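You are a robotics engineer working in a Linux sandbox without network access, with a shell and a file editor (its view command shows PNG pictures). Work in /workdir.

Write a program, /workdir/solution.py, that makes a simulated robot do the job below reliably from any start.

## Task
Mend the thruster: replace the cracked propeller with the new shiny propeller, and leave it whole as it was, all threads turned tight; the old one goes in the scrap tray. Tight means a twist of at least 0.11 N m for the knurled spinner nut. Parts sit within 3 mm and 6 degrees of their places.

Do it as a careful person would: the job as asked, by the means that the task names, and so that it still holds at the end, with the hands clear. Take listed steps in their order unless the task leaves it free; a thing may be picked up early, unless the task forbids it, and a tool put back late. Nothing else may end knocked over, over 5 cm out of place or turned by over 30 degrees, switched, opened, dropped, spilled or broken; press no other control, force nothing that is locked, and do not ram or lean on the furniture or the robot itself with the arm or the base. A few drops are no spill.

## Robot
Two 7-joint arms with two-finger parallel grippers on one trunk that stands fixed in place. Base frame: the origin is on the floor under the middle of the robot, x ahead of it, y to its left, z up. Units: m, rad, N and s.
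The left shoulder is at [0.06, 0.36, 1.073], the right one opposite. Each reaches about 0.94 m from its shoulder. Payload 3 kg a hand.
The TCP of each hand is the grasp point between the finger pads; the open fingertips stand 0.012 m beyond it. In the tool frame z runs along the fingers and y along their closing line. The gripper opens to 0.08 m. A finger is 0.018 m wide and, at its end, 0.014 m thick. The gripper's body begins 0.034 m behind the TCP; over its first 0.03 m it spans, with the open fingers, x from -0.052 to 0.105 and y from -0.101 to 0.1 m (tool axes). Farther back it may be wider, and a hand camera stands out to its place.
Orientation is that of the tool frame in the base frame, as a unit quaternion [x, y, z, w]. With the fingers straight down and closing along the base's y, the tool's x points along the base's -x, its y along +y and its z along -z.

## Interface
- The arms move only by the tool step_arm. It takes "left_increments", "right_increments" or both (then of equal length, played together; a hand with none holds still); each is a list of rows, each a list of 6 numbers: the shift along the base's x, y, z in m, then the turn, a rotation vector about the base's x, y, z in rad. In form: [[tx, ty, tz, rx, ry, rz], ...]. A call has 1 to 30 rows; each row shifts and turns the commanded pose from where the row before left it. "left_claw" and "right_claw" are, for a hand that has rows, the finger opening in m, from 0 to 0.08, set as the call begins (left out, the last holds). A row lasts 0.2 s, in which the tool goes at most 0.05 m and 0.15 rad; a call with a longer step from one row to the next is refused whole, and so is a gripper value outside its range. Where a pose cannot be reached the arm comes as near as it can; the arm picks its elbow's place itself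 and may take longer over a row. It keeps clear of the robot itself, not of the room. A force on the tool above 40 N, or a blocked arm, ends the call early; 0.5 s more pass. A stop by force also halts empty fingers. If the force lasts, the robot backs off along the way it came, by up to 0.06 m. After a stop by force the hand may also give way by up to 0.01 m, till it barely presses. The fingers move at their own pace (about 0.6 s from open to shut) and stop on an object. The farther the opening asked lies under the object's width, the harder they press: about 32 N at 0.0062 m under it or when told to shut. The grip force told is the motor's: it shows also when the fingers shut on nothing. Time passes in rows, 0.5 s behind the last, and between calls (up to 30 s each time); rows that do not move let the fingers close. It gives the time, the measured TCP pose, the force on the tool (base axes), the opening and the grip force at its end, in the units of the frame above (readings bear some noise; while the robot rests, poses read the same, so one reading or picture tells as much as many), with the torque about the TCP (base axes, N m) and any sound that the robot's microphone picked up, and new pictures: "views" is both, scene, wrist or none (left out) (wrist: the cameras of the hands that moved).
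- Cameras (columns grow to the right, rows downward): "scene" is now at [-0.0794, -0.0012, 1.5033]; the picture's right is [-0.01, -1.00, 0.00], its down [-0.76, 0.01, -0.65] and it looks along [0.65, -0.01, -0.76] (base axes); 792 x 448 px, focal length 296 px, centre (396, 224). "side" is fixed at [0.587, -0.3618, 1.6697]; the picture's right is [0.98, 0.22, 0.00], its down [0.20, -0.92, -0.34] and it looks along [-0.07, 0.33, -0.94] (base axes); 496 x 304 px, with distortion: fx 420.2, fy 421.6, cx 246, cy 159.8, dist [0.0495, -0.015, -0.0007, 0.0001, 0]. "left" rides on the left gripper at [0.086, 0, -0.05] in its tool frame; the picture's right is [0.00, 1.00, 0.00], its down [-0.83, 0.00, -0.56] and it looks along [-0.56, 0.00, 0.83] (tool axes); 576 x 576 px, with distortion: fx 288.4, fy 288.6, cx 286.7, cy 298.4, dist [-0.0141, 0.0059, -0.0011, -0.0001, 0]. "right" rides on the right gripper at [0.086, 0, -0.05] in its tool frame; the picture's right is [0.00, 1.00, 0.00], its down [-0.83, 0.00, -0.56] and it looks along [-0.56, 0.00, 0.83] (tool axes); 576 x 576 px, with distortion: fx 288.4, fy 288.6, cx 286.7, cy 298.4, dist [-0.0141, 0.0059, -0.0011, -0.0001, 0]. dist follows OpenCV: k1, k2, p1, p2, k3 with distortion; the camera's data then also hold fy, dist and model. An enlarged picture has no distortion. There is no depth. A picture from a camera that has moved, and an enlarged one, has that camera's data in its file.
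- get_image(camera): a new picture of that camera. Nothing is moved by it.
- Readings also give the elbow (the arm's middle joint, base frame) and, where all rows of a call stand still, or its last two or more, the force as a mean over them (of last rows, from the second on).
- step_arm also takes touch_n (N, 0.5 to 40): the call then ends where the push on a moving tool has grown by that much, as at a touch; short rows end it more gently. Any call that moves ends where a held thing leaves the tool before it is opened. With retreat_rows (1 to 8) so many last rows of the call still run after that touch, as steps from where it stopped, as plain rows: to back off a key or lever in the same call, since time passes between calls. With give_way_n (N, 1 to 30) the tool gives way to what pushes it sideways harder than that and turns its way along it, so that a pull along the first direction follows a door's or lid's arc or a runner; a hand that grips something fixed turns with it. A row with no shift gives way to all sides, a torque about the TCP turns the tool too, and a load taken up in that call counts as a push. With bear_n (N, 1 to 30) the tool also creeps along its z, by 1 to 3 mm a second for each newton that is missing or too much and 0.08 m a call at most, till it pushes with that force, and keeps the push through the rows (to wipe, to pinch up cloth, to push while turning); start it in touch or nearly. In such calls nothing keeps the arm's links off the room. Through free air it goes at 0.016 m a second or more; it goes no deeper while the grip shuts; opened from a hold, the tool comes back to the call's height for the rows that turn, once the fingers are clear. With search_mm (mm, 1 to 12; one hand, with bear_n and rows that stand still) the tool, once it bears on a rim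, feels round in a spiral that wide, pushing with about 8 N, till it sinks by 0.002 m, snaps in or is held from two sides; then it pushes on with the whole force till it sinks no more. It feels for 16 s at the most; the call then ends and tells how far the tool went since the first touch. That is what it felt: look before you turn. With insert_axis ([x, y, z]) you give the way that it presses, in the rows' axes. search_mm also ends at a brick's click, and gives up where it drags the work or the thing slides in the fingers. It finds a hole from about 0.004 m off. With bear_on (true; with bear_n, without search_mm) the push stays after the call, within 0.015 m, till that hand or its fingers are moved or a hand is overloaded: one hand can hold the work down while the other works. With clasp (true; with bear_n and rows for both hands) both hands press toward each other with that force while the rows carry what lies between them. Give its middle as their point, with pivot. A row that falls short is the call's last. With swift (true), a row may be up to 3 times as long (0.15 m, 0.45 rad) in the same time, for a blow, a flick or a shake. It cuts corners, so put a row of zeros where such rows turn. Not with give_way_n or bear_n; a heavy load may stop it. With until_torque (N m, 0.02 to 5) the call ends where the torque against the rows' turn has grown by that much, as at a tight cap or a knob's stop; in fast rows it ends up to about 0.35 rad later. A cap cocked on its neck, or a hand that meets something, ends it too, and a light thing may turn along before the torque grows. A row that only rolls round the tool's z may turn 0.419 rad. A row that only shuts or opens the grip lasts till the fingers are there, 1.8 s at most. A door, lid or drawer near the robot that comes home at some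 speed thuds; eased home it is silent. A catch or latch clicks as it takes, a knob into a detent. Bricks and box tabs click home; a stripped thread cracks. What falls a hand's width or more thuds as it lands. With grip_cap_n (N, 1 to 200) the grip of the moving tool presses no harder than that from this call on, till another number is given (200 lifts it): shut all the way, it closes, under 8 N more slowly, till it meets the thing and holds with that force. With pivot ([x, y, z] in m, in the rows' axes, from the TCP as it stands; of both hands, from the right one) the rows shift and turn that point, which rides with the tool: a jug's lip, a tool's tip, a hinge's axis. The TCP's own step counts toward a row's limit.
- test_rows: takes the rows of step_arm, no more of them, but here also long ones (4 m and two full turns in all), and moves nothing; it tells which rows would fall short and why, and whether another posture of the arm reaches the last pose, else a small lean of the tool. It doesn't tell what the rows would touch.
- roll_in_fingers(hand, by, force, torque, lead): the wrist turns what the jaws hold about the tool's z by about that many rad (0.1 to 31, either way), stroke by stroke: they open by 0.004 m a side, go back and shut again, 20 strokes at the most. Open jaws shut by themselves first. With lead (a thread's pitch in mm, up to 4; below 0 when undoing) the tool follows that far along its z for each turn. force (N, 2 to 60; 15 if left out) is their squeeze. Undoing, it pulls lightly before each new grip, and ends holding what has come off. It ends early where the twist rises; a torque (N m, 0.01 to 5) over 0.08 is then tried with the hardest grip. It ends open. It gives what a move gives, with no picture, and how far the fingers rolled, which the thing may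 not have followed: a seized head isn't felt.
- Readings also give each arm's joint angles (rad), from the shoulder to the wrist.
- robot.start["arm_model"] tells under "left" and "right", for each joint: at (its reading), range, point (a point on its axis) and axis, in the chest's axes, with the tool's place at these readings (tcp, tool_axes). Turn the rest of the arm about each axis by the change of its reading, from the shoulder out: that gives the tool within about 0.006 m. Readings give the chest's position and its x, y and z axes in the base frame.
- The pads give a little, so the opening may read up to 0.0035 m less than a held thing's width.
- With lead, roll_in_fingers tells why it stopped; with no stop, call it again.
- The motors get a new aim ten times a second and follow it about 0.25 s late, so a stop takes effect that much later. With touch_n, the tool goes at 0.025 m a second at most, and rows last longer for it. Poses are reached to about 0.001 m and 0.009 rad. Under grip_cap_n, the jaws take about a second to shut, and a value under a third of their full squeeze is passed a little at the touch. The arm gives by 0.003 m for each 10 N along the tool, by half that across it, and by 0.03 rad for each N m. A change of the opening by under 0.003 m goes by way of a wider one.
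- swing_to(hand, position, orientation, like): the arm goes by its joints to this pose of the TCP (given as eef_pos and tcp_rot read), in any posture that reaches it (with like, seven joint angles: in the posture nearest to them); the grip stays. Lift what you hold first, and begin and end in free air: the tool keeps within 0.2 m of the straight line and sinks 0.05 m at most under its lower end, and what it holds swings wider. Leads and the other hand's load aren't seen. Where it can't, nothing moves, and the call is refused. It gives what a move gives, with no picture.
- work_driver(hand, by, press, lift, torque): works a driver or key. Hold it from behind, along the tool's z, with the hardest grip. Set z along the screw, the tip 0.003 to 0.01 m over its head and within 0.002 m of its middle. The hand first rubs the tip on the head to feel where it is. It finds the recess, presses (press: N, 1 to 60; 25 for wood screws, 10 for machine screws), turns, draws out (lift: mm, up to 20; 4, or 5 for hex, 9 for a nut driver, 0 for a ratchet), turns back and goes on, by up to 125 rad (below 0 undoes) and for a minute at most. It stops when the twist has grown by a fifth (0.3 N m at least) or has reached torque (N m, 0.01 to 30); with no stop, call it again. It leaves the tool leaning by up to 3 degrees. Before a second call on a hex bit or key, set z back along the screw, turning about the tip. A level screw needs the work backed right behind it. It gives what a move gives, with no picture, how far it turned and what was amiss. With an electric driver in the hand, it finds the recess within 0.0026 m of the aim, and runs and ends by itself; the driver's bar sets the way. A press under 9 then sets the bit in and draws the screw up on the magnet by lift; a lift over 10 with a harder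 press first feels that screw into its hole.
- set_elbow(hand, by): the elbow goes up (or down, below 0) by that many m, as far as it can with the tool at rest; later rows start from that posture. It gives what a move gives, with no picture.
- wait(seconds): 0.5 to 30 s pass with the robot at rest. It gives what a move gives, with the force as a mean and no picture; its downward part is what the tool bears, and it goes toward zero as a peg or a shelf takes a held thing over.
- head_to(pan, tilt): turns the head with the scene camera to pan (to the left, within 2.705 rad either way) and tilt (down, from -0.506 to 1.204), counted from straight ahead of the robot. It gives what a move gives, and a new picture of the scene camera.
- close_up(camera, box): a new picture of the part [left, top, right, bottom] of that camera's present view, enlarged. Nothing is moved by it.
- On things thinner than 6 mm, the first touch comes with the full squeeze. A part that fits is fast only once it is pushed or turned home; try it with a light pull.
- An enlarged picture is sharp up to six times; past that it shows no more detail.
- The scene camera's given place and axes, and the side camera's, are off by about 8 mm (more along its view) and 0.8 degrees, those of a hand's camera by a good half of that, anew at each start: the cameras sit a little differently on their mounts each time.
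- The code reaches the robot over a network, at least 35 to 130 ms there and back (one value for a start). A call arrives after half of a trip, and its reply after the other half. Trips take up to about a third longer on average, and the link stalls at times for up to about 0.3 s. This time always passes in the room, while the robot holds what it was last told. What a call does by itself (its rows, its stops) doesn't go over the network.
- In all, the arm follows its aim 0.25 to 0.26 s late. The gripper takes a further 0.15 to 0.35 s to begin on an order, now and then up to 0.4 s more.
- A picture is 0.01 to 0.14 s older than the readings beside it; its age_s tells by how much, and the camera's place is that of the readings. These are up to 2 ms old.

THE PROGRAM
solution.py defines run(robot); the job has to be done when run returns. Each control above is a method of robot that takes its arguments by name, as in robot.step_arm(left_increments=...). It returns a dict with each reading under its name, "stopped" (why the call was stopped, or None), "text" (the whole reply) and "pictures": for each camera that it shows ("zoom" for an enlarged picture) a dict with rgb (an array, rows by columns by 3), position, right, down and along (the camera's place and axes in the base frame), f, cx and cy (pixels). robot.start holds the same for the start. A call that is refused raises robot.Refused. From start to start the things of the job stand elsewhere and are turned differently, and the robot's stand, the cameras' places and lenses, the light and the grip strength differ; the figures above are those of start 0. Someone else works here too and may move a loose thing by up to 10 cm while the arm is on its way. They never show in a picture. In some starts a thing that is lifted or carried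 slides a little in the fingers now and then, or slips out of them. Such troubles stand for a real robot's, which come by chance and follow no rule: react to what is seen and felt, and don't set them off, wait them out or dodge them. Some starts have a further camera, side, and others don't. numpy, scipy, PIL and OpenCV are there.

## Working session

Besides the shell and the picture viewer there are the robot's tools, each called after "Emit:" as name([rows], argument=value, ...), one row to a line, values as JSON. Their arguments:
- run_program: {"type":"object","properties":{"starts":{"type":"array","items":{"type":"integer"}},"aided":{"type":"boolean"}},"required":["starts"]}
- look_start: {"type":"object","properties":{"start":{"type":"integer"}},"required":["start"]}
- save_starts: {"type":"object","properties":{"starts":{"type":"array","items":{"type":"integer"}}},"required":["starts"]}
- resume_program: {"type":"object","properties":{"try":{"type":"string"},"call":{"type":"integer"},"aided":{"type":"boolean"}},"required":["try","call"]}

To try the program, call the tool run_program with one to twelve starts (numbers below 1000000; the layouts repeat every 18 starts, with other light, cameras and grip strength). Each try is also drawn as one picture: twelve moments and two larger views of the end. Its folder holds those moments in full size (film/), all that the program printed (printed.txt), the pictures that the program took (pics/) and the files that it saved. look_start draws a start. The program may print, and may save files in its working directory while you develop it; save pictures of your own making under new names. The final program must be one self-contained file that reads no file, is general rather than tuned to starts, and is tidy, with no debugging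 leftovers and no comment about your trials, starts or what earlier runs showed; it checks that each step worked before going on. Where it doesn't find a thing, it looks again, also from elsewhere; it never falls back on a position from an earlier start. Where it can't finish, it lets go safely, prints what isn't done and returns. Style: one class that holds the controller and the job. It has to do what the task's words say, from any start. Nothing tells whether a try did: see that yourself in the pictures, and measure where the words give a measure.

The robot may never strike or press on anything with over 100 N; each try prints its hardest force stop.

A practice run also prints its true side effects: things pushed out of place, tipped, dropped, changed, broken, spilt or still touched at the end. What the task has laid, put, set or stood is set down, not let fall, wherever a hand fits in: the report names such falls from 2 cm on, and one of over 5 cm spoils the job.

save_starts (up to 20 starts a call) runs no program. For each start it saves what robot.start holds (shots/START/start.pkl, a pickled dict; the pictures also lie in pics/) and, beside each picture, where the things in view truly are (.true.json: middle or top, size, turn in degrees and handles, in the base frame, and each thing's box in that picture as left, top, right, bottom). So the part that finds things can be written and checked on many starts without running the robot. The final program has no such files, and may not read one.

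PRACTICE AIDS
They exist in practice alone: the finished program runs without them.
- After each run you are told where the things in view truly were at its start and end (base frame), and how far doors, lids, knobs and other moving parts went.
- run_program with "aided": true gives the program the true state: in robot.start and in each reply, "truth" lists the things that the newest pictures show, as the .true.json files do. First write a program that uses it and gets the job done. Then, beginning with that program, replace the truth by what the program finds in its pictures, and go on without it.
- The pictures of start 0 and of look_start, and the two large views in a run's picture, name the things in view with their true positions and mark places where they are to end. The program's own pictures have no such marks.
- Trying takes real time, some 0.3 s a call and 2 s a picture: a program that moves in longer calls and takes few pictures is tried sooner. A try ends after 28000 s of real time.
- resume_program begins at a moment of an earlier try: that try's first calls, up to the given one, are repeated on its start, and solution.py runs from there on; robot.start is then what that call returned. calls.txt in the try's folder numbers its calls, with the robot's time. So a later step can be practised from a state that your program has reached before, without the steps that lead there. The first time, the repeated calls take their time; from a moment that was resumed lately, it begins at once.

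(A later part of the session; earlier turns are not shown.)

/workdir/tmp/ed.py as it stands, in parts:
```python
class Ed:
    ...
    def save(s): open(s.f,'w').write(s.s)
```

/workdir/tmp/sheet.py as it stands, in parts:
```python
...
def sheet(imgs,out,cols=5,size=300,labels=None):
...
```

Emit:
run_program(starts=[18,23,25,26,27,28,29,30,31,32,33,34], aided=true)

```text
start 18: the program ran to its end; ended at 1530 s after 1054 calls; force stops 0; side effects: th old was dropped, not set down; picture: runs/022_start18/film.png
truly, at the start (base frame, m): shiny propeller middle [0.722, -0.217, 0.753], turned 78.0 degrees; knurled spinner nut middle [0.636, 0.0, 0.825], turned -45.0 degrees; duct guard middle [0.636, 0.0, 0.823], turned -45.0 degrees; cracked propeller middle [0.641, -0.004, 0.801], turned -45.0 degrees; scrap tray top [0.462, 0.014, 0.744], turned -35.0 degrees; thruster leaflet middle [0.747, 0.131, 0.873], turned -43.0 degrees; scrap tray middle [0.462, 0.014, 0.752], turned -35.0 degrees
truly, at the end (base frame, m): shiny propeller middle [0.722, -0.217, 0.753], turned 78.0 degrees; knurled spinner nut middle [0.756, -0.146, 0.751], turned -119.0 degrees; duct guard middle [0.632, -0.133, 0.782], turned 34.0 degrees; cracked propeller middle [0.543, -0.005, 0.756], turned -175.0 degrees; scrap tray top [0.456, 0.017, 0.744], turned -36.0 degrees; scrap tray middle [0.456, 0.017, 0.752], turned -36.0 degrees; thruster leaflet middle [0.747, 0.131, 0.873], turned -43.0 degrees
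Trouble: the guard slipped out of the fingers
Trouble: the guard slipped out of the fingers
Trouble: the cracked propeller slipped out of the fingers
Looking from where the arm is: the arm did not arrive: fell short
Looking from where the arm is: the arm did not arrive: fell short
Trouble: the cracked propeller is nowhere to be seen
Looking from where the arm is: the arm did not arrive: fell short
Trouble: the cracked propeller is nowhere to be seen
Trouble: the cracked propeller is nowhere to be seen
Trouble: the cracked propeller is nowhere to be seen
Looking from where the arm is: the arm did not arrive: fell short
Trouble: the cracked propeller is nowhere to be seen
Trouble: the cracked propeller is nowhere to be seen
Trouble: the cracked propeller is nowhere to be seen
Not done: put the cracked propeller in the scrap tray; fit the new propeller; screw the nut on tight; snap the guard back on; leave the cracked propeller in the tray

start 23: the program ran to its end; ended at 422 s after 318 calls; force stops 1, the hardest at 40 N; side effects: none; picture: runs/022_start23/film.png
truly, at the start (base frame, m): shiny propeller middle [0.636, -0.273, 0.753], turned -148.0 degrees; knurled spinner nut middle [0.566, -0.071, 0.825], turned -45.0 degrees; duct guard middle [0.566, -0.071, 0.823], turned -45.0 degrees; cracked propeller middle [0.57, -0.075, 0.801], turned -45.0 degrees; scrap tray top [0.415, -0.046, 0.744], turned -16.0 degrees; thruster leaflet middle [0.68, 0.063, 0.873], turned -46.0 degrees; scrap tray middle [0.415, -0.046, 0.752], turned -16.0 degrees
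truly, at the end (base frame, m): shiny propeller middle [0.617, -0.124, 0.759], turned -60.0 degrees; knurled spinner nut middle [0.661, -0.187, 0.751], turned -67.0 degrees; duct guard middle [0.534, -0.199, 0.782], turned -50.0 degrees; cracked propeller middle [0.419, -0.051, 0.757], turned -45.0 degrees; scrap tray top [0.415, -0.046, 0.744], turned -16.0 degrees; thruster leaflet middle [0.68, 0.063, 0.873], turned -46.0 degrees; scrap tray middle [0.415, -0.046, 0.752], turned -16.0 degrees
Trouble: the nut slipped out of the fingers
Trouble: the nut slipped out of the fingers
Trouble: the new propeller slipped out of the fingers
Trouble: there is no room for the hand at the new propeller
Trouble: there is no room for the hand at the new propeller
Trouble: there is no room for the hand at the new propeller
Trouble: there is no room for the hand at the new propeller
Trouble: there is no room for the hand at the new propeller
Trouble: there is no room for the hand at the new propeller
Trouble: there is no room for the hand at the new propeller
Not done: fit the new propeller; screw the nut on tight; snap the guard back on; leave the cracked propeller in the tray

start 25: the program ran to its end; ended at 380 s after 276 calls; force stops 0; side effects: none; picture: runs/022_start25/film.png
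truly, at the start (base frame, m): shiny propeller middle [0.714, -0.106, 0.753], turned 92.0 degrees; knurled spinner nut middle [0.636, 0.0, 0.825], turned -45.0 degrees; duct guard middle [0.636, 0.0, 0.823], turned -45.0 degrees; cracked propeller middle [0.641, -0.004, 0.801], turned -45.0 degrees; scrap tray top [0.5, 0.082, 0.744], turned -23.0 degrees; thruster leaflet middle [0.739, 0.138, 0.873], turned -43.0 degrees; scrap tray middle [0.5, 0.082, 0.752], turned -23.0 degrees
truly, at the end (base frame, m): shiny propeller middle [0.714, -0.106, 0.753], turned 92.0 degrees; knurled spinner nut middle [0.623, -0.086, 0.751], turned -154.0 degrees; duct guard middle [0.511, -0.053, 0.782], turned -58.0 degrees; cracked propeller middle [0.641, -0.004, 0.801], turned -44.0 degrees; scrap tray top [0.5, 0.082, 0.744], turned -23.0 degrees; thruster leaflet middle [0.739, 0.138, 0.873], turned -43.0 degrees; scrap tray middle [0.5, 0.082, 0.752], turned -23.0 degrees
Trouble: the guard slipped out of the fingers
Trouble: the nut slipped out of the fingers
Trouble: there is no room for the hand at the nut
Trouble: there is no room for the hand at the nut
Trouble: there is no room for the hand at the nut
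Trouble: there is no room for the hand at the nut
Trouble: there is no room for the hand at the nut
Trouble: there is no room for the hand at the nut
Trouble: there is no room for the hand at the nut
Not done: take off the nut; put the cracked propeller in the scrap tray; fit the new propeller; screw the nut on tight; snap the guard back on; leave the cracked propeller in the tray

start 26: the program ran to its end; ended at 244 s after 137 calls; force stops 0; side effects: none; picture: runs/022_start26/film.png
truly, at the start (base frame, m): shiny propeller middle [0.742, -0.184, 0.753], turned 114.0 degrees; knurled spinner nut middle [0.601, -0.035, 0.825], turned -45.0 degrees; duct guard middle [0.601, -0.035, 0.823], turned -45.0 degrees; cracked propeller middle [0.605, -0.039, 0.801], turned -45.0 degrees; scrap tray top [0.464, 0.023, 0.744], turned -51.0 degrees; thruster leaflet middle [0.726, 0.078, 0.873], turned -46.0 degrees; scrap tray middle [0.464, 0.023, 0.752], turned -51.0 degrees
truly, at the end (base frame, m): shiny propeller middle [0.742, -0.184, 0.753], turned 114.0 degrees; knurled spinner nut middle [0.601, -0.035, 0.825], turned -45.0 degrees; duct guard middle [0.601, -0.035, 0.824], turned -44.0 degrees; cracked propeller middle [0.605, -0.04, 0.801], turned -45.0 degrees; scrap tray top [0.464, 0.023, 0.744], turned -51.0 degrees; thruster leaflet middle [0.726, 0.078, 0.873], turned -46.0 degrees; scrap tray middle [0.464, 0.023, 0.752], turned -51.0 degrees
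Trouble: the guard slipped out of the fingers
Trouble: there is no room for the hand at the guard
Trouble: there is no room for the hand at the guard
Trouble: there is no room for the hand at the guard
Trouble: there is no room for the hand at the guard
Trouble: there is no room for the hand at the guard
Trouble: there is no room for the hand at the guard
Trouble: there is no room for the hand at the guard
Not done: take off the guard; take off the nut; put the cracked propeller in the scrap tray; fit the new propeller; screw the nut on tight; snap the guard back on; leave the cracked propeller in the tray

start 27: the program ran to its end; ended at 537 s after 371 calls; force stops 0; side effects: none; picture: runs/022_start27/film.png
truly, at the start (base frame, m): shiny propeller middle [0.705, 0.436, 0.753], turned -95.0 degrees; knurled spinner nut middle [0.55, 0.45, 0.825], turned 0.0 degrees; duct guard middle [0.55, 0.45, 0.823], turned 0.0 degrees; cracked propeller middle [0.556, 0.45, 0.801], turned 0.0 degrees; scrap tray top [0.395, 0.379, 0.744], turned 17.0 degrees; thruster leaflet middle [0.523, 0.62, 0.873], turned 2.0 degrees; scrap tray middle [0.395, 0.379, 0.752], turned 17.0 degrees
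truly, at the end (base frame, m): shiny propeller middle [0.63, 0.504, 0.753], turned -44.0 degrees; knurled spinner nut middle [0.754, 0.368, 0.751], turned -76.0 degrees; duct guard middle [0.626, 0.339, 0.782], turned 0.0 degrees; cracked propeller middle [0.399, 0.382, 0.757], turned 8.0 degrees; scrap tray top [0.395, 0.379, 0.744], turned 16.0 degrees; thruster leaflet middle [0.523, 0.621, 0.873], turned 3.0 degrees
Trouble: the nut slipped out of the fingers
Trouble: the cracked propeller slipped out of the fingers
Trouble: the new propeller slipped out of the fingers
Trouble: the new propeller slipped out of the fingers
Trouble: there is no room for the hand at the new propeller
Trouble: there is no room for the hand at the new propeller
Trouble: there is no room for the hand at the new propeller
Trouble: there is no room for the hand at the new propeller
Trouble: there is no room for the hand at the new propeller
Trouble: there is no room for the hand at the new propeller
Not done: fit the new propeller; screw the nut on tight; snap the guard back on; leave the cracked propeller in the tray

start 28: the program ran to its end; ended at 464 s after 327 calls; force stops 0; side effects: none; picture: runs/022_start28/film.png
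truly, at the start (base frame, m): shiny propeller middle [0.79, -0.148, 0.753], turned 0.0 degrees; knurled spinner nut middle [0.636, 0.0, 0.825], turned -45.0 degrees; duct guard middle [0.636, 0.0, 0.823], turned -45.0 degrees; cracked propeller middle [0.641, -0.004, 0.801], turned -45.0 degrees; scrap tray top [0.487, 0.065, 0.744], turned -55.0 degrees; scrap tray middle [0.487, 0.065, 0.752], turned -55.0 degrees; thruster leaflet middle [0.768, 0.114, 0.873], turned -45.0 degrees
truly, at the end (base frame, m): shiny propeller middle [0.638, 0.006, 0.801], turned 75.0 degrees; knurled spinner nut middle [0.636, 0.0, 0.825], turned -172.0 degrees; duct guard middle [0.636, 0.0, 0.823], turned -46.0 degrees; cracked propeller middle [0.491, 0.06, 0.757], turned -47.0 degrees; scrap tray top [0.487, 0.065, 0.744], turned -55.0 degrees; scrap tray middle [0.487, 0.065, 0.752], turned -55.0 degrees; thruster leaflet middle [0.768, 0.114, 0.873], turned -45.0 degrees
The thruster is mended.

start 29: the program ran to its end; ended at 230 s after 133 calls; force stops 0; side effects: none; picture: runs/022_start29/film.png
truly, at the start (base frame, m): shiny propeller middle [0.557, -0.105, 0.753], turned 168.0 degrees; knurled spinner nut middle [0.636, 0.0, 0.825], turned -45.0 degrees; duct guard middle [0.636, 0.0, 0.823], turned -45.0 degrees; cracked propeller middle [0.641, -0.004, 0.801], turned -45.0 degrees; scrap tray top [0.477, 0.02, 0.744], turned -38.0 degrees; scrap tray middle [0.477, 0.02, 0.752], turned -38.0 degrees; thruster leaflet middle [0.761, 0.121, 0.873], turned -45.0 degrees
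truly, at the end (base frame, m): shiny propeller middle [0.557, -0.105, 0.753], turned 168.0 degrees; knurled spinner nut middle [0.636, 0.0, 0.825], turned -45.0 degrees; duct guard middle [0.663, -0.008, 0.827], turned -48.0 degrees; cracked propeller middle [0.641, -0.004, 0.801], turned -46.0 degrees; scrap tray top [0.477, 0.02, 0.744], turned -38.0 degrees; thruster leaflet middle [0.761, 0.121, 0.873], turned -45.0 degrees; scrap tray middle [0.477, 0.02, 0.752], turned -38.0 degrees
Trouble: the guard slipped out of the fingers
Trouble: there is no room for the hand at the guard
Trouble: there is no room for the hand at the guard
Trouble: there is no room for the hand at the guard
Trouble: there is no room for the hand at the guard
Trouble: there is no room for the hand at the guard
Trouble: there is no room for the hand at the guard
Trouble: there is no room for the hand at the guard
Not done: take off the guard; take off the nut; put the cracked propeller in the scrap tray; fit the new propeller; screw the nut on tight; snap the guard back on; leave the cracked propeller in the tray

start 30: the program ran to its end; ended at 1445 s after 1015 calls; force stops 0; side effects: none; picture: runs/022_start30/film.png
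truly, at the start (base frame, m): shiny propeller middle [0.631, -0.134, 0.753], turned -126.0 degrees; knurled spinner nut middle [0.636, 0.0, 0.825], turned -45.0 degrees; duct guard middle [0.636, 0.0, 0.823], turned -45.0 degrees; cracked propeller middle [0.641, -0.004, 0.801], turned -45.0 degrees; scrap tray top [0.465, 0.065, 0.744], turned -30.0 degrees; thruster leaflet middle [0.776, 0.099, 0.873], turned -47.0 degrees; scrap tray middle [0.465, 0.065, 0.752], turned -30.0 degrees
truly, at the end (base frame, m): shiny propeller middle [0.631, -0.134, 0.753], turned -126.0 degrees; knurled spinner nut middle [0.516, -0.056, 0.751], turned -109.0 degrees; duct guard middle [0.751, -0.187, 0.782], turned -46.0 degrees; cracked propeller middle [0.446, 0.078, 0.757], turned 138.0 degrees; scrap tray top [0.428, 0.085, 0.744], turned -24.0 degrees; scrap tray middle [0.428, 0.085, 0.752], turned -24.0 degrees; thruster leaflet middle [0.776, 0.099, 0.873], turned -47.0 degrees
Trouble: the guard slipped out of the fingers
Trouble: the nut slipped out of the fingers
Trouble: the cracked propeller slipped out of the fingers
Trouble: the cracked propeller slipped out of the fingers
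Looking from where the arm is: the arm did not arrive: fell short
Trouble: the cracked propeller does not stay put
Trouble: the cracked propeller does not stay put
Trouble: the cracked propeller does not stay put
Trouble: the cracked propeller does not stay put
Trouble: the cracked propeller does not stay put
Trouble: the cracked propeller does not stay put
Not done: put the cracked propeller in the scrap tray; fit the new propeller; screw the nut on tight; snap the guard back on; leave the cracked propeller in the tray

start 31: the program ran to its end; ended at 699 s after 525 calls; force stops 0; side effects: none; picture: runs/022_start31/film.png
truly, at the start (base frame, m): shiny propeller middle [0.586, -0.097, 0.753], turned 176.0 degrees; knurled spinner nut middle [0.636, 0.0, 0.825], turned -45.0 degrees; duct guard middle [0.636, 0.0, 0.823], turned -45.0 degrees; cracked propeller middle [0.641, -0.004, 0.801], turned -45.0 degrees; scrap tray top [0.493, 0.048, 0.744], turned -50.0 degrees; thruster leaflet middle [0.753, 0.126, 0.873], turned -45.0 degrees; scrap tray middle [0.493, 0.048, 0.752], turned -50.0 degrees
truly, at the end (base frame, m): shiny propeller middle [0.631, -0.001, 0.801], turned -166.0 degrees; knurled spinner nut middle [0.636, 0.0, 0.825], turned -157.0 degrees; duct guard middle [0.636, 0.0, 0.823], turned -47.0 degrees; cracked propeller middle [0.499, 0.045, 0.757], turned -41.0 degrees; scrap tray top [0.494, 0.048, 0.744], turned -50.0 degrees; scrap tray middle [0.494, 0.048, 0.752], turned -50.0 degrees; thruster leaflet middle [0.753, 0.126, 0.873], turned -45.0 degrees
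Trouble: the cracked propeller slipped out of the fingers
Trouble: the cracked propeller slipped out of the fingers
Trouble: the nut slipped out of the fingers
Trouble: the nut slipped out of the fingers
Trouble: the nut slipped out of the fingers
The thruster is mended.

start 32: the program ran to its end; ended at 365 s after 273 calls; force stops 2, the hardest at 40 N; side effects: none; picture: runs/022_start32/film.png
truly, at the start (base frame, m): shiny propeller middle [0.702, -0.117, 0.753], turned -85.0 degrees; knurled spinner nut middle [0.672, 0.035, 0.825], turned -45.0 degrees; duct guard middle [0.672, 0.035, 0.823], turned -45.0 degrees; cracked propeller middle [0.676, 0.031, 0.801], turned -45.0 degrees; scrap tray top [0.523, 0.083, 0.744], turned -12.0 degrees; scrap tray middle [0.523, 0.083, 0.752], turned -12.0 degrees; thruster leaflet middle [0.779, 0.168, 0.873], turned -42.0 degrees
truly, at the end (base frame, m): shiny propeller middle [0.702, -0.117, 0.753], turned -85.0 degrees; knurled spinner nut middle [0.683, -0.019, 0.759], turned 172.0 degrees; duct guard middle [0.586, -0.063, 0.782], turned -45.0 degrees; cracked propeller middle [0.676, 0.031, 0.801], turned -45.0 degrees; scrap tray top [0.523, 0.083, 0.744], turned -12.0 degrees; thruster leaflet middle [0.779, 0.168, 0.873], turned -42.0 degrees; scrap tray middle [0.523, 0.083, 0.752], turned -12.0 degrees
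Trouble: the nut slipped out of the fingers
Trouble: the arm did not arrive: stopped in row 1 (left hand): the force on the tool passed its limit at 40 N (the readings are from after the stop); the commanded pose is now the measured one
Trouble while letting go: the nut slipped out of the fingers
Trouble: the nut slipped out of the fingers
Trouble: there is no room for the hand at the nut
Trouble: there is no room for the hand at the nut
Trouble: there is no room for the hand at the nut
Trouble: there is no room for the hand at the nut
Trouble: there is no room for the hand at the nut
Not done: take off the nut; put the cracked propeller in the scrap tray; fit the new propeller; screw the nut on tight; snap the guard back on; leave the cracked propeller in the tray

start 33: the program ran to its end; ended at 964 s after 699 calls; force stops 0; side effects: none; picture: runs/022_start33/film.png
truly, at the start (base frame, m): shiny propeller middle [0.541, -0.085, 0.753], turned -123.0 degrees; knurled spinner nut middle [0.636, 0.0, 0.825], turned -45.0 degrees; duct guard middle [0.636, 0.0, 0.823], turned -45.0 degrees; cracked propeller middle [0.641, -0.004, 0.801], turned -45.0 degrees; scrap tray top [0.453, 0.034, 0.744], turned -33.0 degrees; thruster leaflet middle [0.78, 0.114, 0.873], turned -45.0 degrees; scrap tray middle [0.453, 0.034, 0.752], turned -33.0 degrees
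truly, at the end (base frame, m): shiny propeller middle [0.631, -0.001, 0.801], turned -165.0 degrees; knurled spinner nut middle [0.636, 0.0, 0.825], turned -96.0 degrees; duct guard middle [0.636, 0.0, 0.823], turned -46.0 degrees; cracked propeller middle [0.458, 0.03, 0.757], turned -44.0 degrees; scrap tray top [0.453, 0.034, 0.744], turned -33.0 degrees; scrap tray middle [0.453, 0.034, 0.752], turned -33.0 degrees; thruster leaflet middle [0.78, 0.114, 0.873], turned -45.0 degrees
Trouble: the nut slipped out of the fingers
Trouble: the nut slipped out of the fingers
Trouble: the nut slipped out of the fingers
Trouble: the nut slipped out of the fingers
Trouble: the new propeller slipped out of the fingers
The thruster is mended.

start 34: the program ran to its end; ended at 600 s after 442 calls; force stops 0; side effects: none; picture: runs/022_start34/film.png
truly, at the start (base frame, m): shiny propeller middle [0.756, -0.181, 0.753], turned -25.0 degrees; knurled spinner nut middle [0.707, 0.0, 0.825], turned -45.0 degrees; duct guard middle [0.707, 0.0, 0.823], turned -45.0 degrees; cracked propeller middle [0.711, -0.004, 0.801], turned -45.0 degrees; scrap tray top [0.529, 0.023, 0.744], turned -55.0 degrees; thruster leaflet middle [0.81, 0.145, 0.873], turned -47.0 degrees; scrap tray middle [0.529, 0.023, 0.752], turned -55.0 degrees
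truly, at the end (base frame, m): shiny propeller middle [0.711, -0.004, 0.801], turned -45.0 degrees; knurled spinner nut middle [0.707, 0.0, 0.825], turned -131.0 degrees; duct guard middle [0.707, 0.0, 0.823], turned -46.0 degrees; cracked propeller middle [0.525, 0.024, 0.757], turned 149.0 degrees; scrap tray top [0.53, 0.022, 0.744], turned -56.0 degrees; scrap tray middle [0.53, 0.022, 0.752], turned -56.0 degrees; thruster leaflet middle [0.81, 0.145, 0.873], turned -47.0 degrees
Trouble: the cracked propeller slipped out of the fingers
Trouble: the cracked propeller slipped out of the fingers
Trouble: the new propeller slipped out of the fingers
The thruster is mended.
```

```bash
cd /workdir; cat > tmp/tl.sh <<'E'
#!/bin/bash
# tl.sh run pattern n : condensed log from the last DROP before the first match
f=/workdir/runs/$1/log.txt
n=$(grep -n -m1 -E "$2" $f | cut -d: -f1)
k=$(head -$n $f | grep -n -E "DROP|slipped" | tail -${4:-2} | head -1 | cut -d: -f1)
tail -n +$k $f | grep -v " m[0-9]" | sed -E 's/ +/ /g' | cut -c1-135 | head -${3:-12}
E
chmod +x tmp/tl.sh; for s in 23 25 26 27 29; do echo == $s; tmp/tl.sh 022_start$s "no room" 9; done; echo == 32; grep -B6 -A12 "did not arrive" runs/022_start32/log.txt | sed -E 's/ +/ /g' | cut -c1-140; tmp/tl.sh 022_start32 "no room" 9; grep -B4 "40 N\|limit" runs/022_start23/log.txt | cut -c1-140
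```

```text
== 23
 333.5 DROP new [ 0.6142 -0.2019 0.865 ]
 339.6 TROUBLE the new propeller slipped out of the fingers
 346.4 UPR(0s) new [43, 44] 0.00 [ 0.5655 -0.0703 0.7403] tilt 0 yaw 0 err [-48.5 48.5 -5.7] dyaw -60 ttilt 135
 346.4 TIP(0s) new [43, 44] 0.00 [ 0.5563 -0.0703 0.7441] tilt 45 yaw 0 err [-48.5 48.5 -5.7] dyaw -60 ttilt 135
 361.6 UPR(0s) new [47, 48] 0.20 [ 0.6123 -0.1214 0.7457] tilt 35 yaw 33 err [ 1.1 4.4 -2.7] dyaw -27 ttilt 135
 361.6 TIP(2s) new [47, 48] 0.93 [ 0.6145 -0.1104 0.765 ] tilt 135 yaw 173 err [ 0. -0.7 -3.3] dyaw -7 ttilt 135
 361.6 TROUBLE there is no room for the hand at the new propeller
 370.9 UPR(0s) new [49, 50] 0.33 [ 0.6134 -0.1283 0.7463] tilt 42 yaw -7 err [-0.2 -0.7 -3.1] dyaw 53 ttilt 135
 370.9 TIP(2s) new [49, 50] 0.92 [ 0.6144 -0.1104 0.7653] tilt 136 yaw 173 err [-0.1 -0.7 -3. ] dyaw -7 ttilt 135
== 25
 258.2 DROP nut [ 0.633 -0.0959 0.8501]
 264.6 TROUBLE the nut slipped out of the fingers
 272.6 UPR(0s) nut [27, 28] 0.00 [ 0.6331 -0.1345 0.7405] tilt 0 yaw 0 err [ 10.1 -48.5 0.5] dyaw 0 ttilt 95
 272.6 TIP(0s) nut [27, 28] 0.00 [ 0.6253 -0.1345 0.7437] tilt 45 yaw 0 err [ 10.1 -48.5 0.5] dyaw 0 ttilt 95
 287.2 UPR(0s) nut [31, 32] 0.64 [ 0.6267 -0.0872 0.7448] tilt 17 yaw 0 err [ 0.4 -1.1 4.3] dyaw -0 ttilt 95
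 287.2 TIP(1s) nut [31, 32] 1.00 [ 0.6284 -0.0944 0.7526] tilt 97 yaw -165 err [0.1 1.2 0.3] dyaw -0 ttilt 95
 293.4 UPR(0s) nut [33, 34] 0.63 [ 0.6266 -0.0877 0.7455] tilt 18 yaw 0 err [ 0.2 -1.5 5. ] dyaw 0 ttilt 95
 293.4 TIP(1s) nut [33, 34] 1.00 [ 0.6283 -0.0949 0.7534] tilt 96 yaw -165 err [0. 0.7 1.2] dyaw 0 ttilt 95
 293.4 TROUBLE there is no room for the hand at the nut
== 26
 50.9 DROP guard [ 0.6034 -0.035 0.9122]
 57.0 TROUBLE the guard slipped out of the fingers
 64.2 UPR(0s) guard [10, 11] 0.18 [ 0.601 -0.0265 0.7579] tilt 15 yaw 31 err [ 1.6 -2.5 -25. ] dyaw -15 ttilt 0
 64.2 TIP(7s) guard [10, 11] 0.63 [ 0.6019 -0.0353 0.8134] tilt 180 yaw 175 err [ 0.8 -0. -53.1] dyaw 39 ttilt 0
 76.8 UPR(0s) guard [12, 13] 0.11 [ 0.5995 -0.0264 0.7366] tilt 13 yaw -1 err [ 3.5 0.7 -45.9] dyaw 43 ttilt 0
 76.8 TIP(7s) guard [12, 13] 0.63 [ 0.602 -0.0352 0.8132] tilt 180 yaw 175 err [ 0.8 -0.1 -53.3] dyaw 39 ttilt 0
 76.8 TROUBLE there is no room for the hand at the guard
 91.3 UPR(0s) guard [14, 15] 0.10 [ 0.6007 -0.0263 0.7389] tilt 13 yaw -2 err [ 3.7 0. -43.7] dyaw 42 ttilt 0
 91.3 TIP(6s) guard [14, 15] 0.65 [ 0.6019 -0.0352 0.8134] tilt 180 yaw 175 err [ 0.8 -0.2 -53.1] dyaw 39 ttilt 0
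== 27
 441.5 DROP new [0.6516 0.4801 0.864 ]
 449.7 TROUBLE the new propeller slipped out of the fingers
 457.0 UPR(0s) new [60, 61] 0.00 [0.5498 0.45 0.7403] tilt 0 yaw 0 err [-75.9 -58.2 0.3] dyaw 44 ttilt 174
 457.0 TIP(0s) new [60, 61] 0.07 [0.5684 0.4221 0.7838] tilt 127 yaw 60 err [-64.9 -78.9 23. ] dyaw -16 ttilt 174
 476.7 UPR(0s) new [64, 65] 0.84 [0.6263 0.5089 0.7515] tilt 6 yaw 76 err [ 0.4 -0.6 11.4] dyaw -0 ttilt 174
 476.7 TIP(3s) new [64, 65] 0.95 [0.626 0.5073 0.7666] tilt 174 yaw 76 err [0.6 0.6 0.6] dyaw -0 ttilt 174
 476.7 TROUBLE there is no room for the hand at the new propeller
 487.9 UPR(0s) new [66, 67] 0.84 [0.6262 0.5091 0.7522] tilt 6 yaw 76 err [ 0.2 -0.4 12.1] dyaw -0 ttilt 174
 487.9 TIP(3s) new [66, 67] 0.96 [0.6258 0.5076 0.7671] tilt 174 yaw -44 err [0.4 0.8 1.2] dyaw -0 ttilt 174
== 29
 45.5 DROP guard [ 0.6381 -0.0004 0.9117]
 51.5 TROUBLE the guard slipped out of the fingers
 58.1 UPR(0s) guard [10, 11] 0.14 [0.6397 0.0042 0.7381] tilt 7 yaw 59 err [-27.3 9.3 -46.7] dyaw 17 ttilt 25
 58.1 TIP(6s) guard [10, 11] 0.62 [ 0.6584 -0.0077 0.8172] tilt 156 yaw -178 err [-21. 5.8 -48.6] dyaw -40 ttilt 25
 70.0 UPR(0s) guard [12, 13] 0.14 [0.651 0.002 0.7575] tilt 14 yaw 33 err [-19.5 3. -28.2] dyaw -9 ttilt 25
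 70.0 TIP(6s) guard [12, 13] 0.58 [ 0.6581 -0.0075 0.8165] tilt 157 yaw -175 err [-20.5 6.1 -49.6] dyaw -37 ttilt 25
 70.0 TROUBLE there is no room for the hand at the guard
 83.1 UPR(0s) guard [14, 15] 0.14 [0.6458 0.004 0.7388] tilt 7 yaw 12 err [-20.2 7.7 -46. ] dyaw -30 ttilt 25
 83.1 TIP(6s) guard [14, 15] 0.57 [ 0.6584 -0.0081 0.8174] tilt 155 yaw -91 err [-21.5 6.6 -48. ] dyaw -43 ttilt 25
== 32
 200.1 m1 [0.672 0.0351 0.834 ] y-211 F [-1 -1 0] M -0.01 w 0.022 
 200.1 AXIS [0.6718 0.0353] h 0.0805 [0.672, 0.035, 0.831] -38.0
 204.1 m17 [0.6719 0.0361 0.8374] y64 F [-3 5 6] M -0.05 w 0.0214 
 205.2 m3 [0.6719 0.0361 0.8374] y64 F [ 0 2 -1] M 0.03 w 0.0214 {'touch_n': 5} 
 205.2 SPOT nut [ 0.69 -0.063 0. ]
 206.3 m1 [0.6718 0.0359 0.8416] y64 F [ 0 2 -2] M 0.0 w 0.0205 the force on the tool passed its limit at 40 N ( 
 206.3 TROUBLE the arm did not arrive: stopped in row 1 (left hand): the force on the tool passed its limit at 40 N (the readings are from a
 206.3 SPOT nut [ 0.69 -0.063 0. ]
 207.7 m1 [0.671 0.0355 0.8555] y64 F [0 0 0] M 0.0 w 0.0 the held thing left the tool; the commanded pose 
 211.0 m2 [0.671 0.0356 0.8564] y64 F [0 0 1] M 0.05 w 0.0 the held thing left the tool; the commanded pose 
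 211.9 m2 [0.6724 0.035 0.8889] y64 F [-1 1 0] M 0.01 w 0.0 
 213.5 m1 [0.6719 0.0351 0.8889] y64 F [0 0 0] M -0.03 w 0.0796 
 217.1 m9 [0.6706 0.0353 0.8898] y-5 F [0 0 0] M -0.01 w 0.0796 
 218.2 UPR(0s) nut [18, 19] 0.00 [0.671 0.0355 0.7404] tilt 0 yaw 0 err [ -1. 0.5 -79.6] dyaw 0 ttilt 0
 218.2 TIP(0s) nut [18, 19] 0.00 [0.6632 0.0355 0.7436] tilt 45 yaw 0 err [ -1. 0.5 -79.6] dyaw 0 ttilt 0
 221.3 m12 [0.6704 0.0357 1.1207] y-5 F [0 0 0] M 0.02 w 0.0796 
 222.7 m4 [0.547 0.0346 1.1191] y-28 F [ 0 -1 0] M -0.01 w 0.0796 
 225.2 m3 [0.6018 0.1406 1.1214] y-28 F [ 0 -1 0] M 0.0 w 0.0796 
 229.1 m7 [0.6689 0.0361 0.8899] y-28 F [0 1 0] M -0.02 w 0.0796 
 266.0 DROP nut [ 0.6799 -0.0067 0.8507]
 272.9 TROUBLE the nut slipped out of the fingers
 281.0 UPR(0s) nut [24, 25] 0.00 [ 0.6898 -0.0637 0.7404] tilt 0 yaw 0 err [ 6.8 -44.7 -7.6] dyaw -0 ttilt 0
 281.0 TIP(0s) nut [24, 25] 0.00 [ 0.6821 -0.0637 0.7436] tilt 45 yaw 0 err [ 6.8 -44.7 -7.6] dyaw -0 ttilt 0
 297.6 UPR(0s) nut [28, 29] 0.69 [ 0.6818 -0.0194 0.7489] tilt 1 yaw -0 err [-1.2 -0.6 0.9] dyaw 0 ttilt 0
 297.6 TIP(1s) nut [28, 29] 0.69 [ 0.6818 -0.0195 0.7592] tilt 179 yaw 90 err [ -1.2 -0.6 -10.8] dyaw 0 ttilt 0
 303.9 UPR(0s) nut [30, 31] 0.67 [ 0.6818 -0.0194 0.7489] tilt 1 yaw -0 err [-1.3 -0.7 0.8] dyaw 0 ttilt 0
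 303.9 TIP(1s) nut [30, 31] 0.68 [ 0.6818 -0.0195 0.7591] tilt 179 yaw -90 err [ -1.3 -0.7 -10.9] dyaw -0 ttilt 0
 303.9 TROUBLE there is no room for the hand at the nut
 211.3  m1 [ 0.6507 -0.1756  0.7537] y-190 F [ 0 -1 -1] M 0.02 w 0.0223   
 211.3 GRIP nut [-0.3 -0.  13.4] [-0.01  0.   -1.  ]
 211.3 SPOT nut [ 0.661 -0.187  0.   ]
 211.3 DROP nut [ 0.6507 -0.1756  0.7537]
 215.0  m1 [ 0.6532 -0.1767  0.774 ] y-190 F [1 0 3] M -0.01 w 0.0001  the force on the tool passed its limit at 40 N ( 
```

```bash
cd /workdir && echo == 18; tmp/tl.sh 022_start18 "nowhere" 16;  echo == 30; tmp/tl.sh 022_start30 "stay put" 34; python - <<'E'
from PIL import Image
ims=[Image.open(f'/workdir/runs/022_start{s}/film.png').crop((760,600,1160,1000)) for s in (18,23,25,26,27,29,30,32)]
sh=Image.new('RGB',(1600,800))
for i,im in enumerate(ims): sh.paste(im,(400*(i%4),400*(i//4)))
sh.save('/workdir/tmp/sheet.png')
E
```

```text
== 18
 400.7 DROP old [ 0.6377 -0.0009 0.865 ]
 407.2 TROUBLE the cracked propeller slipped out of the fingers
 414.5 UPR(0s) tray [46, 47] 0.95 [0.456 0.0165 0.7408] tilt 0 yaw 144 err [-0. -0.4 0.8] dyaw 0 ttilt 0
 420.3 UPR(0s) old [48, 49] 0.00 [0.4612 0.0154 0.7405] tilt 0 yaw 0 err [-87.8 19.9 -2.5] dyaw 55 ttilt 145
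 420.3 TIP(0s) old [48, 49] 0.00 [0.452 0.0154 0.7443] tilt 45 yaw 0 err [-87.8 19.9 -2.5] dyaw 55 ttilt 145
 435.4 UPR(0s) old [52, 53] 0.87 [ 0.549 -0.0038 0.7541] tilt 35 yaw 59 err [ 0.7 -6.7 8.8] dyaw -6 ttilt 145
 435.4 TIP(3s) old [52, 53] 0.97 [ 0.5498 -0.0124 0.7664] tilt 145 yaw -50 err [ 0.1 -0.5 -0.2] dyaw 5 ttilt 145
 445.0 UPR(0s) old [54, 55] 0.19 [0.3429 0.063 0.8009] tilt 10 yaw 27 err [-208.3 66.9 57.7] dyaw -38 ttilt 145
 445.0 TIP(2s) old [54, 55] 0.25 [0.3409 0.0488 0.8129] tilt 89 yaw 170 err [-209.6 66.2 57.2] dyaw -15 ttilt 145
 453.6 UPR(0s) old [56, 57] 0.15 [0.4483 0.1643 0.8165] tilt 24 yaw 9 err [-103.9 173.1 72.4] dyaw -56 ttilt 145
 453.6 TIP(2s) old [56, 57] 0.26 [0.4512 0.1604 0.8275] tilt 31 yaw -125 err [-104.5 165.4 82.7] dyaw 50 ttilt 145
 472.5 UPR(0s) old [60, 61] 0.20 [0.3427 0.0427 0.8191] tilt 35 yaw 38 err [-198.9 45.6 73.7] dyaw -27 ttilt 145
 472.5 TIP(2s) old [60, 61] 0.26 [0.3421 0.036 0.8238] tilt 55 yaw 67 err [-197.7 45.8 75.3] dyaw 2 ttilt 145
 481.2 UPR(0s) old [62, 63] 0.83 [ 0.5489 -0.0039 0.7544] tilt 35 yaw 60 err [ 0.7 -6.8 9.1] dyaw -5 ttilt 145
 481.2 TIP(2s) old [62, 63] 0.96 [ 0.5497 -0.0125 0.7667] tilt 145 yaw -50 err [ 0. -0.6 0. ] dyaw 5 ttilt 145
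 489.9 UPR(0s) old [64, 65] 0.20 [0.4467 0.1453 0.8207] tilt 5 yaw 1 err [-103.3 150.3 77.6] dyaw 56 ttilt 145
== 30
 373.4 DROP old [0.489 0.0802 0.8058]
 379.8 TROUBLE the cracked propeller slipped out of the fingers
 387.9 UPR(0s) tray [46, 47] 0.95 [0.4282 0.0839 0.741 ] tilt 1 yaw 154 err [-0. -1. 1.] dyaw -2 ttilt 0
 393.8 UPR(0s) old [48, 49] 0.17 [0.434 0.0862 0.7503] tilt 22 yaw 74 err [-17. 17.1 5.3] dyaw 56 ttilt 0
 393.8 TIP(2s) old [48, 49] 0.23 [0.4314 0.0846 0.766 ] tilt 130 yaw 85 err [-18.2 0.8 0.6] dyaw -53 ttilt 0
 413.5 UPR(0s) old [52, 53] 0.16 [0.4363 0.1805 0.7902] tilt 14 yaw 80 err [-17.2 105.8 45.8] dyaw -58 ttilt 0
 413.5 TIP(2s) old [52, 53] 0.22 [0.4208 0.179 0.8124] tilt 89 yaw 126 err [-19.4 112.8 55.7] dyaw -12 ttilt 0
 421.9 UPR(0s) old [54, 55] 0.20 [0.3353 0.0613 0.8238] tilt 10 yaw -1 err [-113.2 -11.8 79.6] dyaw -19 ttilt 0
 421.9 TIP(2s) old [54, 55] 0.25 [0.3422 0.0686 0.8431] tilt 161 yaw 136 err [-110.7 -8.9 73.8] dyaw -2 ttilt 0
 433.9 UPR(0s) old [56, 57] 0.22 [ 0.7859 -0.0593 0.8109] tilt 22 yaw -3 err [ 330.8 -131.5 65.9] dyaw -21 ttilt 0
 433.9 TIP(2s) old [56, 57] 0.27 [ 0.7796 -0.0624 0.8126] tilt 72 yaw 91 err [ 340.9 -132.9 59.6] dyaw -47 ttilt 0
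 455.4 UPR(0s) old [60, 61] 0.13 [0.4393 0.1832 0.7407] tilt 42 yaw 31 err [-13.7 100.9 -6.6] dyaw 13 ttilt 0
 455.4 TIP(2s) old [60, 61] 0.18 [0.4536 0.1863 0.7394] tilt 63 yaw 114 err [ -6.1 119.3 -11.7] dyaw -24 ttilt 0
 468.1 UPR(0s) old [62, 63] 0.18 [ 0.802 -0.0725 0.81 ] tilt 29 yaw 19 err [ 350.3 -140.4 64.4] dyaw 1 ttilt 0
 468.1 TIP(2s) old [62, 63] 0.31 [ 0.7937 -0.0644 0.822 ] tilt 104 yaw 111 err [ 354.2 -132. 61.9] dyaw -27 ttilt 0
 476.5 UPR(0s) old [64, 65] 0.15 [ 0.7465 -0.1942 0.796 ] tilt 26 yaw -2 err [ 300.6 -264.6 50.7] dyaw -20 ttilt 0
 476.5 TIP(2s) old [64, 65] 0.41 [ 0.739 -0.1896 0.8184] tilt 111 yaw 72 err [ 299.7 -268.3 56.8] dyaw 54 ttilt 0
 497.9 UPR(0s) old [68, 69] 0.12 [0.5037 0.2402 0.7421] tilt 66 yaw 66 err [ 44.3 174.1 -9.6] dyaw 48 ttilt 0
 497.9 TIP(2s) old [68, 69] 0.22 [0.5182 0.2492 0.7346] tilt 86 yaw -131 err [ 57.7 183.5 -21.4] dyaw -29 ttilt 0
 506.6 UPR(0s) old [70, 71] 0.82 [0.4505 0.073 0.7446] tilt 1 yaw 137 err [-0.1 -0.7 0.6] dyaw -1 ttilt 0
 506.6 TIP(3s) old [70, 71] 0.82 [0.4505 0.073 0.7446] tilt 1 yaw 137 err [-0.1 -0.7 0.6] dyaw -1 ttilt 0
 506.6 APPROACH old tilt 1 yaw 140 lean 0
 511.1 UPR(0s) tray [72] 1.00 [0.427 0.084 0.7404] tilt 0 yaw -24 err [-1. -1. 0.4] dyaw 0 ttilt 0
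 517.1 FIT old [73] 0.54 [0.4502 0.0733 0.7446] tilt 1 yaw 136 err [-0.4 -0.5 0.6] dyaw -2 ttilt 0
 520.7 FIT old [74] 0.23 [0.4506 0.0731 0.7446] tilt 1 yaw 138 err [-0. -0.6 0.6] dyaw -0 ttilt 0
 531.8 UPR(0s) old [75, 76] 0.77 [0.4504 0.073 0.7449] tilt 1 yaw 17 err [-0.2 -0.8 0.9] dyaw -1 ttilt 0
 531.8 TIP(2s) old [75, 76] 0.78 [0.4504 0.073 0.7449] tilt 1 yaw 17 err [-0.2 -0.8 0.9] dyaw -1 ttilt 0
 531.8 APPROACH old tilt 1 yaw 140 lean 0
 536.3 UPR(0s) tray [77] 1.00 [0.427 0.0839 0.7404] tilt 0 yaw -24 err [-1. -1.1 0.4] dyaw 0 ttilt 0
 542.2 FIT old [78] 0.53 [0.4505 0.0734 0.7449] tilt 1 yaw 136 err [-0.1 -0.3 0.9] dyaw -2 ttilt 0
 545.8 FIT old [79] 0.24 [0.451 0.0729 0.7449] tilt 1 yaw 136 err [ 0.4 -0.9 0.9] dyaw -2 ttilt 0
 556.9 UPR(0s) old [80, 81] 0.78 [0.4503 0.0733 0.7443] tilt 1 yaw 137 err [-0.4 -0.5 0.3] dyaw -1 ttilt 0
 556.9 TIP(2s) old [80, 81] 0.79 [0.4502 0.0733 0.7443] tilt 1 yaw 17 err [-0.4 -0.5 0.3] dyaw -1 ttilt 0
 556.9 APPROACH old tilt 1 yaw 140 lean 0
```

View /workdir/tmp/sheet.png

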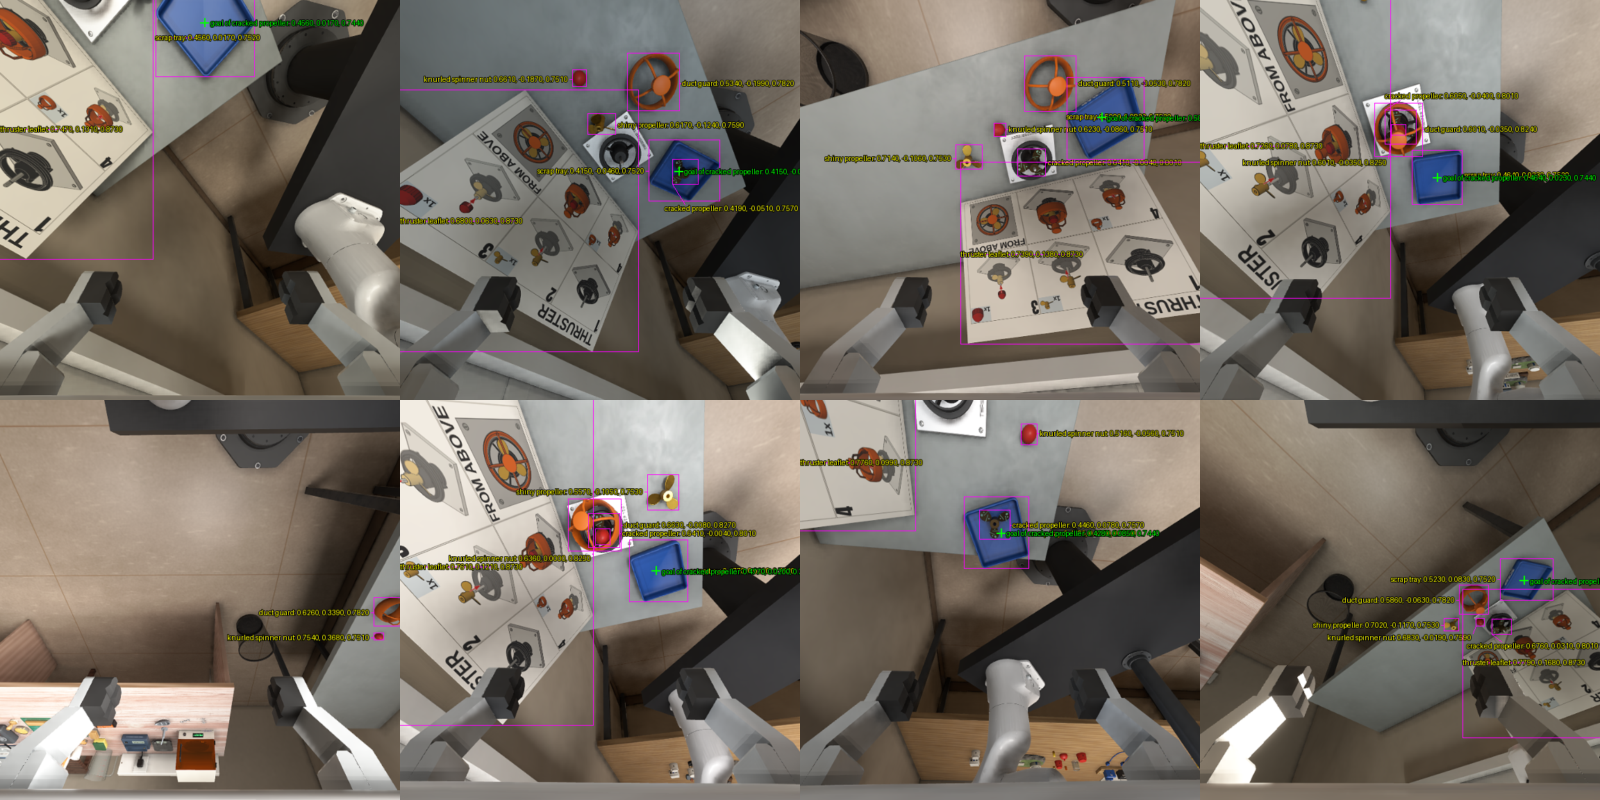

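```bash
cd /workdir && grep -E "tray|DROP|TROUBLE|APPROACH|MOVED" runs/022_start30/log.txt | sed -E 's/ +/ /g' | cut -c1-120 | head -24; python tmp/show.py 300 5 022_start18:52,53 022_start30:70,73,74 022_start23:47,48 022_start27:64,65 022_start32:28
```

```text
 0.0 UPR(0s) tray [0] 0.93 [0.4697 0.0692 0.7447] tilt 0 yaw -30 err [4.7 4.2 4.7] dyaw -0 ttilt 0
 32.5 UPR(0s) tray [3, 4] 0.96 [0.4654 0.0639 0.7429] tilt 0 yaw -30 err [ 0.4 -1.1 2.9] dyaw -0 ttilt 0
 32.5 APPROACH guard tilt 0 yaw 120 lean 0
 49.5 DROP guard [ 0.7312 -0.1555 0.9318]
 56.2 TROUBLE the guard slipped out of the fingers
 68.5 APPROACH guard tilt 0 yaw 100 lean 0
 199.4 DROP nut [ 0.6361 -0.0005 0.8383]
 205.6 TROUBLE the nut slipped out of the fingers
 267.3 UPR(0s) tray [26] 0.99 [0.464 0.0656 0.7404] tilt 0 yaw -30 err [-1. 0.6 0.4] dyaw 0 ttilt 0
 282.8 UPR(0s) tray [27, 28] 0.94 [0.4652 0.0637 0.742 ] tilt 1 yaw -30 err [ 0.2 -1.2 2. ] dyaw -0 ttilt 0
 285.7 APPROACH old tilt 0 yaw 50 lean 0
 287.9 UPR(0s) tray [30] 1.00 [0.4632 0.0652 0.7404] tilt 0 yaw -30 err [-1.8 0.2 0.4] dyaw -0 ttilt 0
 303.0 DROP old [0.5684 0.0254 0.8658]
 309.5 TROUBLE the cracked propeller slipped out of the fingers
 316.3 UPR(0s) tray [31, 32] 0.94 [0.4252 0.0834 0.7419] tilt 1 yaw 156 err [-0.9 -1.5 1.9] dyaw 0 ttilt 0
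 354.7 APPROACH old tilt 0 yaw 140 lean 0
 373.4 DROP old [0.489 0.0802 0.8058]
 379.8 TROUBLE the cracked propeller slipped out of the fingers
 387.9 UPR(0s) tray [46, 47] 0.95 [0.4282 0.0839 0.741 ] tilt 1 yaw 154 err [-0. -1. 1.] dyaw -2 ttilt 0
 506.6 APPROACH old tilt 1 yaw 140 lean 0
 511.1 UPR(0s) tray [72] 1.00 [0.427 0.084 0.7404] tilt 0 yaw -24 err [-1. -1. 0.4] dyaw 0 ttilt 0
 531.8 APPROACH old tilt 1 yaw 140 lean 0
 536.3 UPR(0s) tray [77] 1.00 [0.427 0.0839 0.7404] tilt 0 yaw -24 err [-1. -1.1 0.4] dyaw 0 ttilt 0
 556.9 APPROACH old tilt 1 yaw 140 lean 0
```

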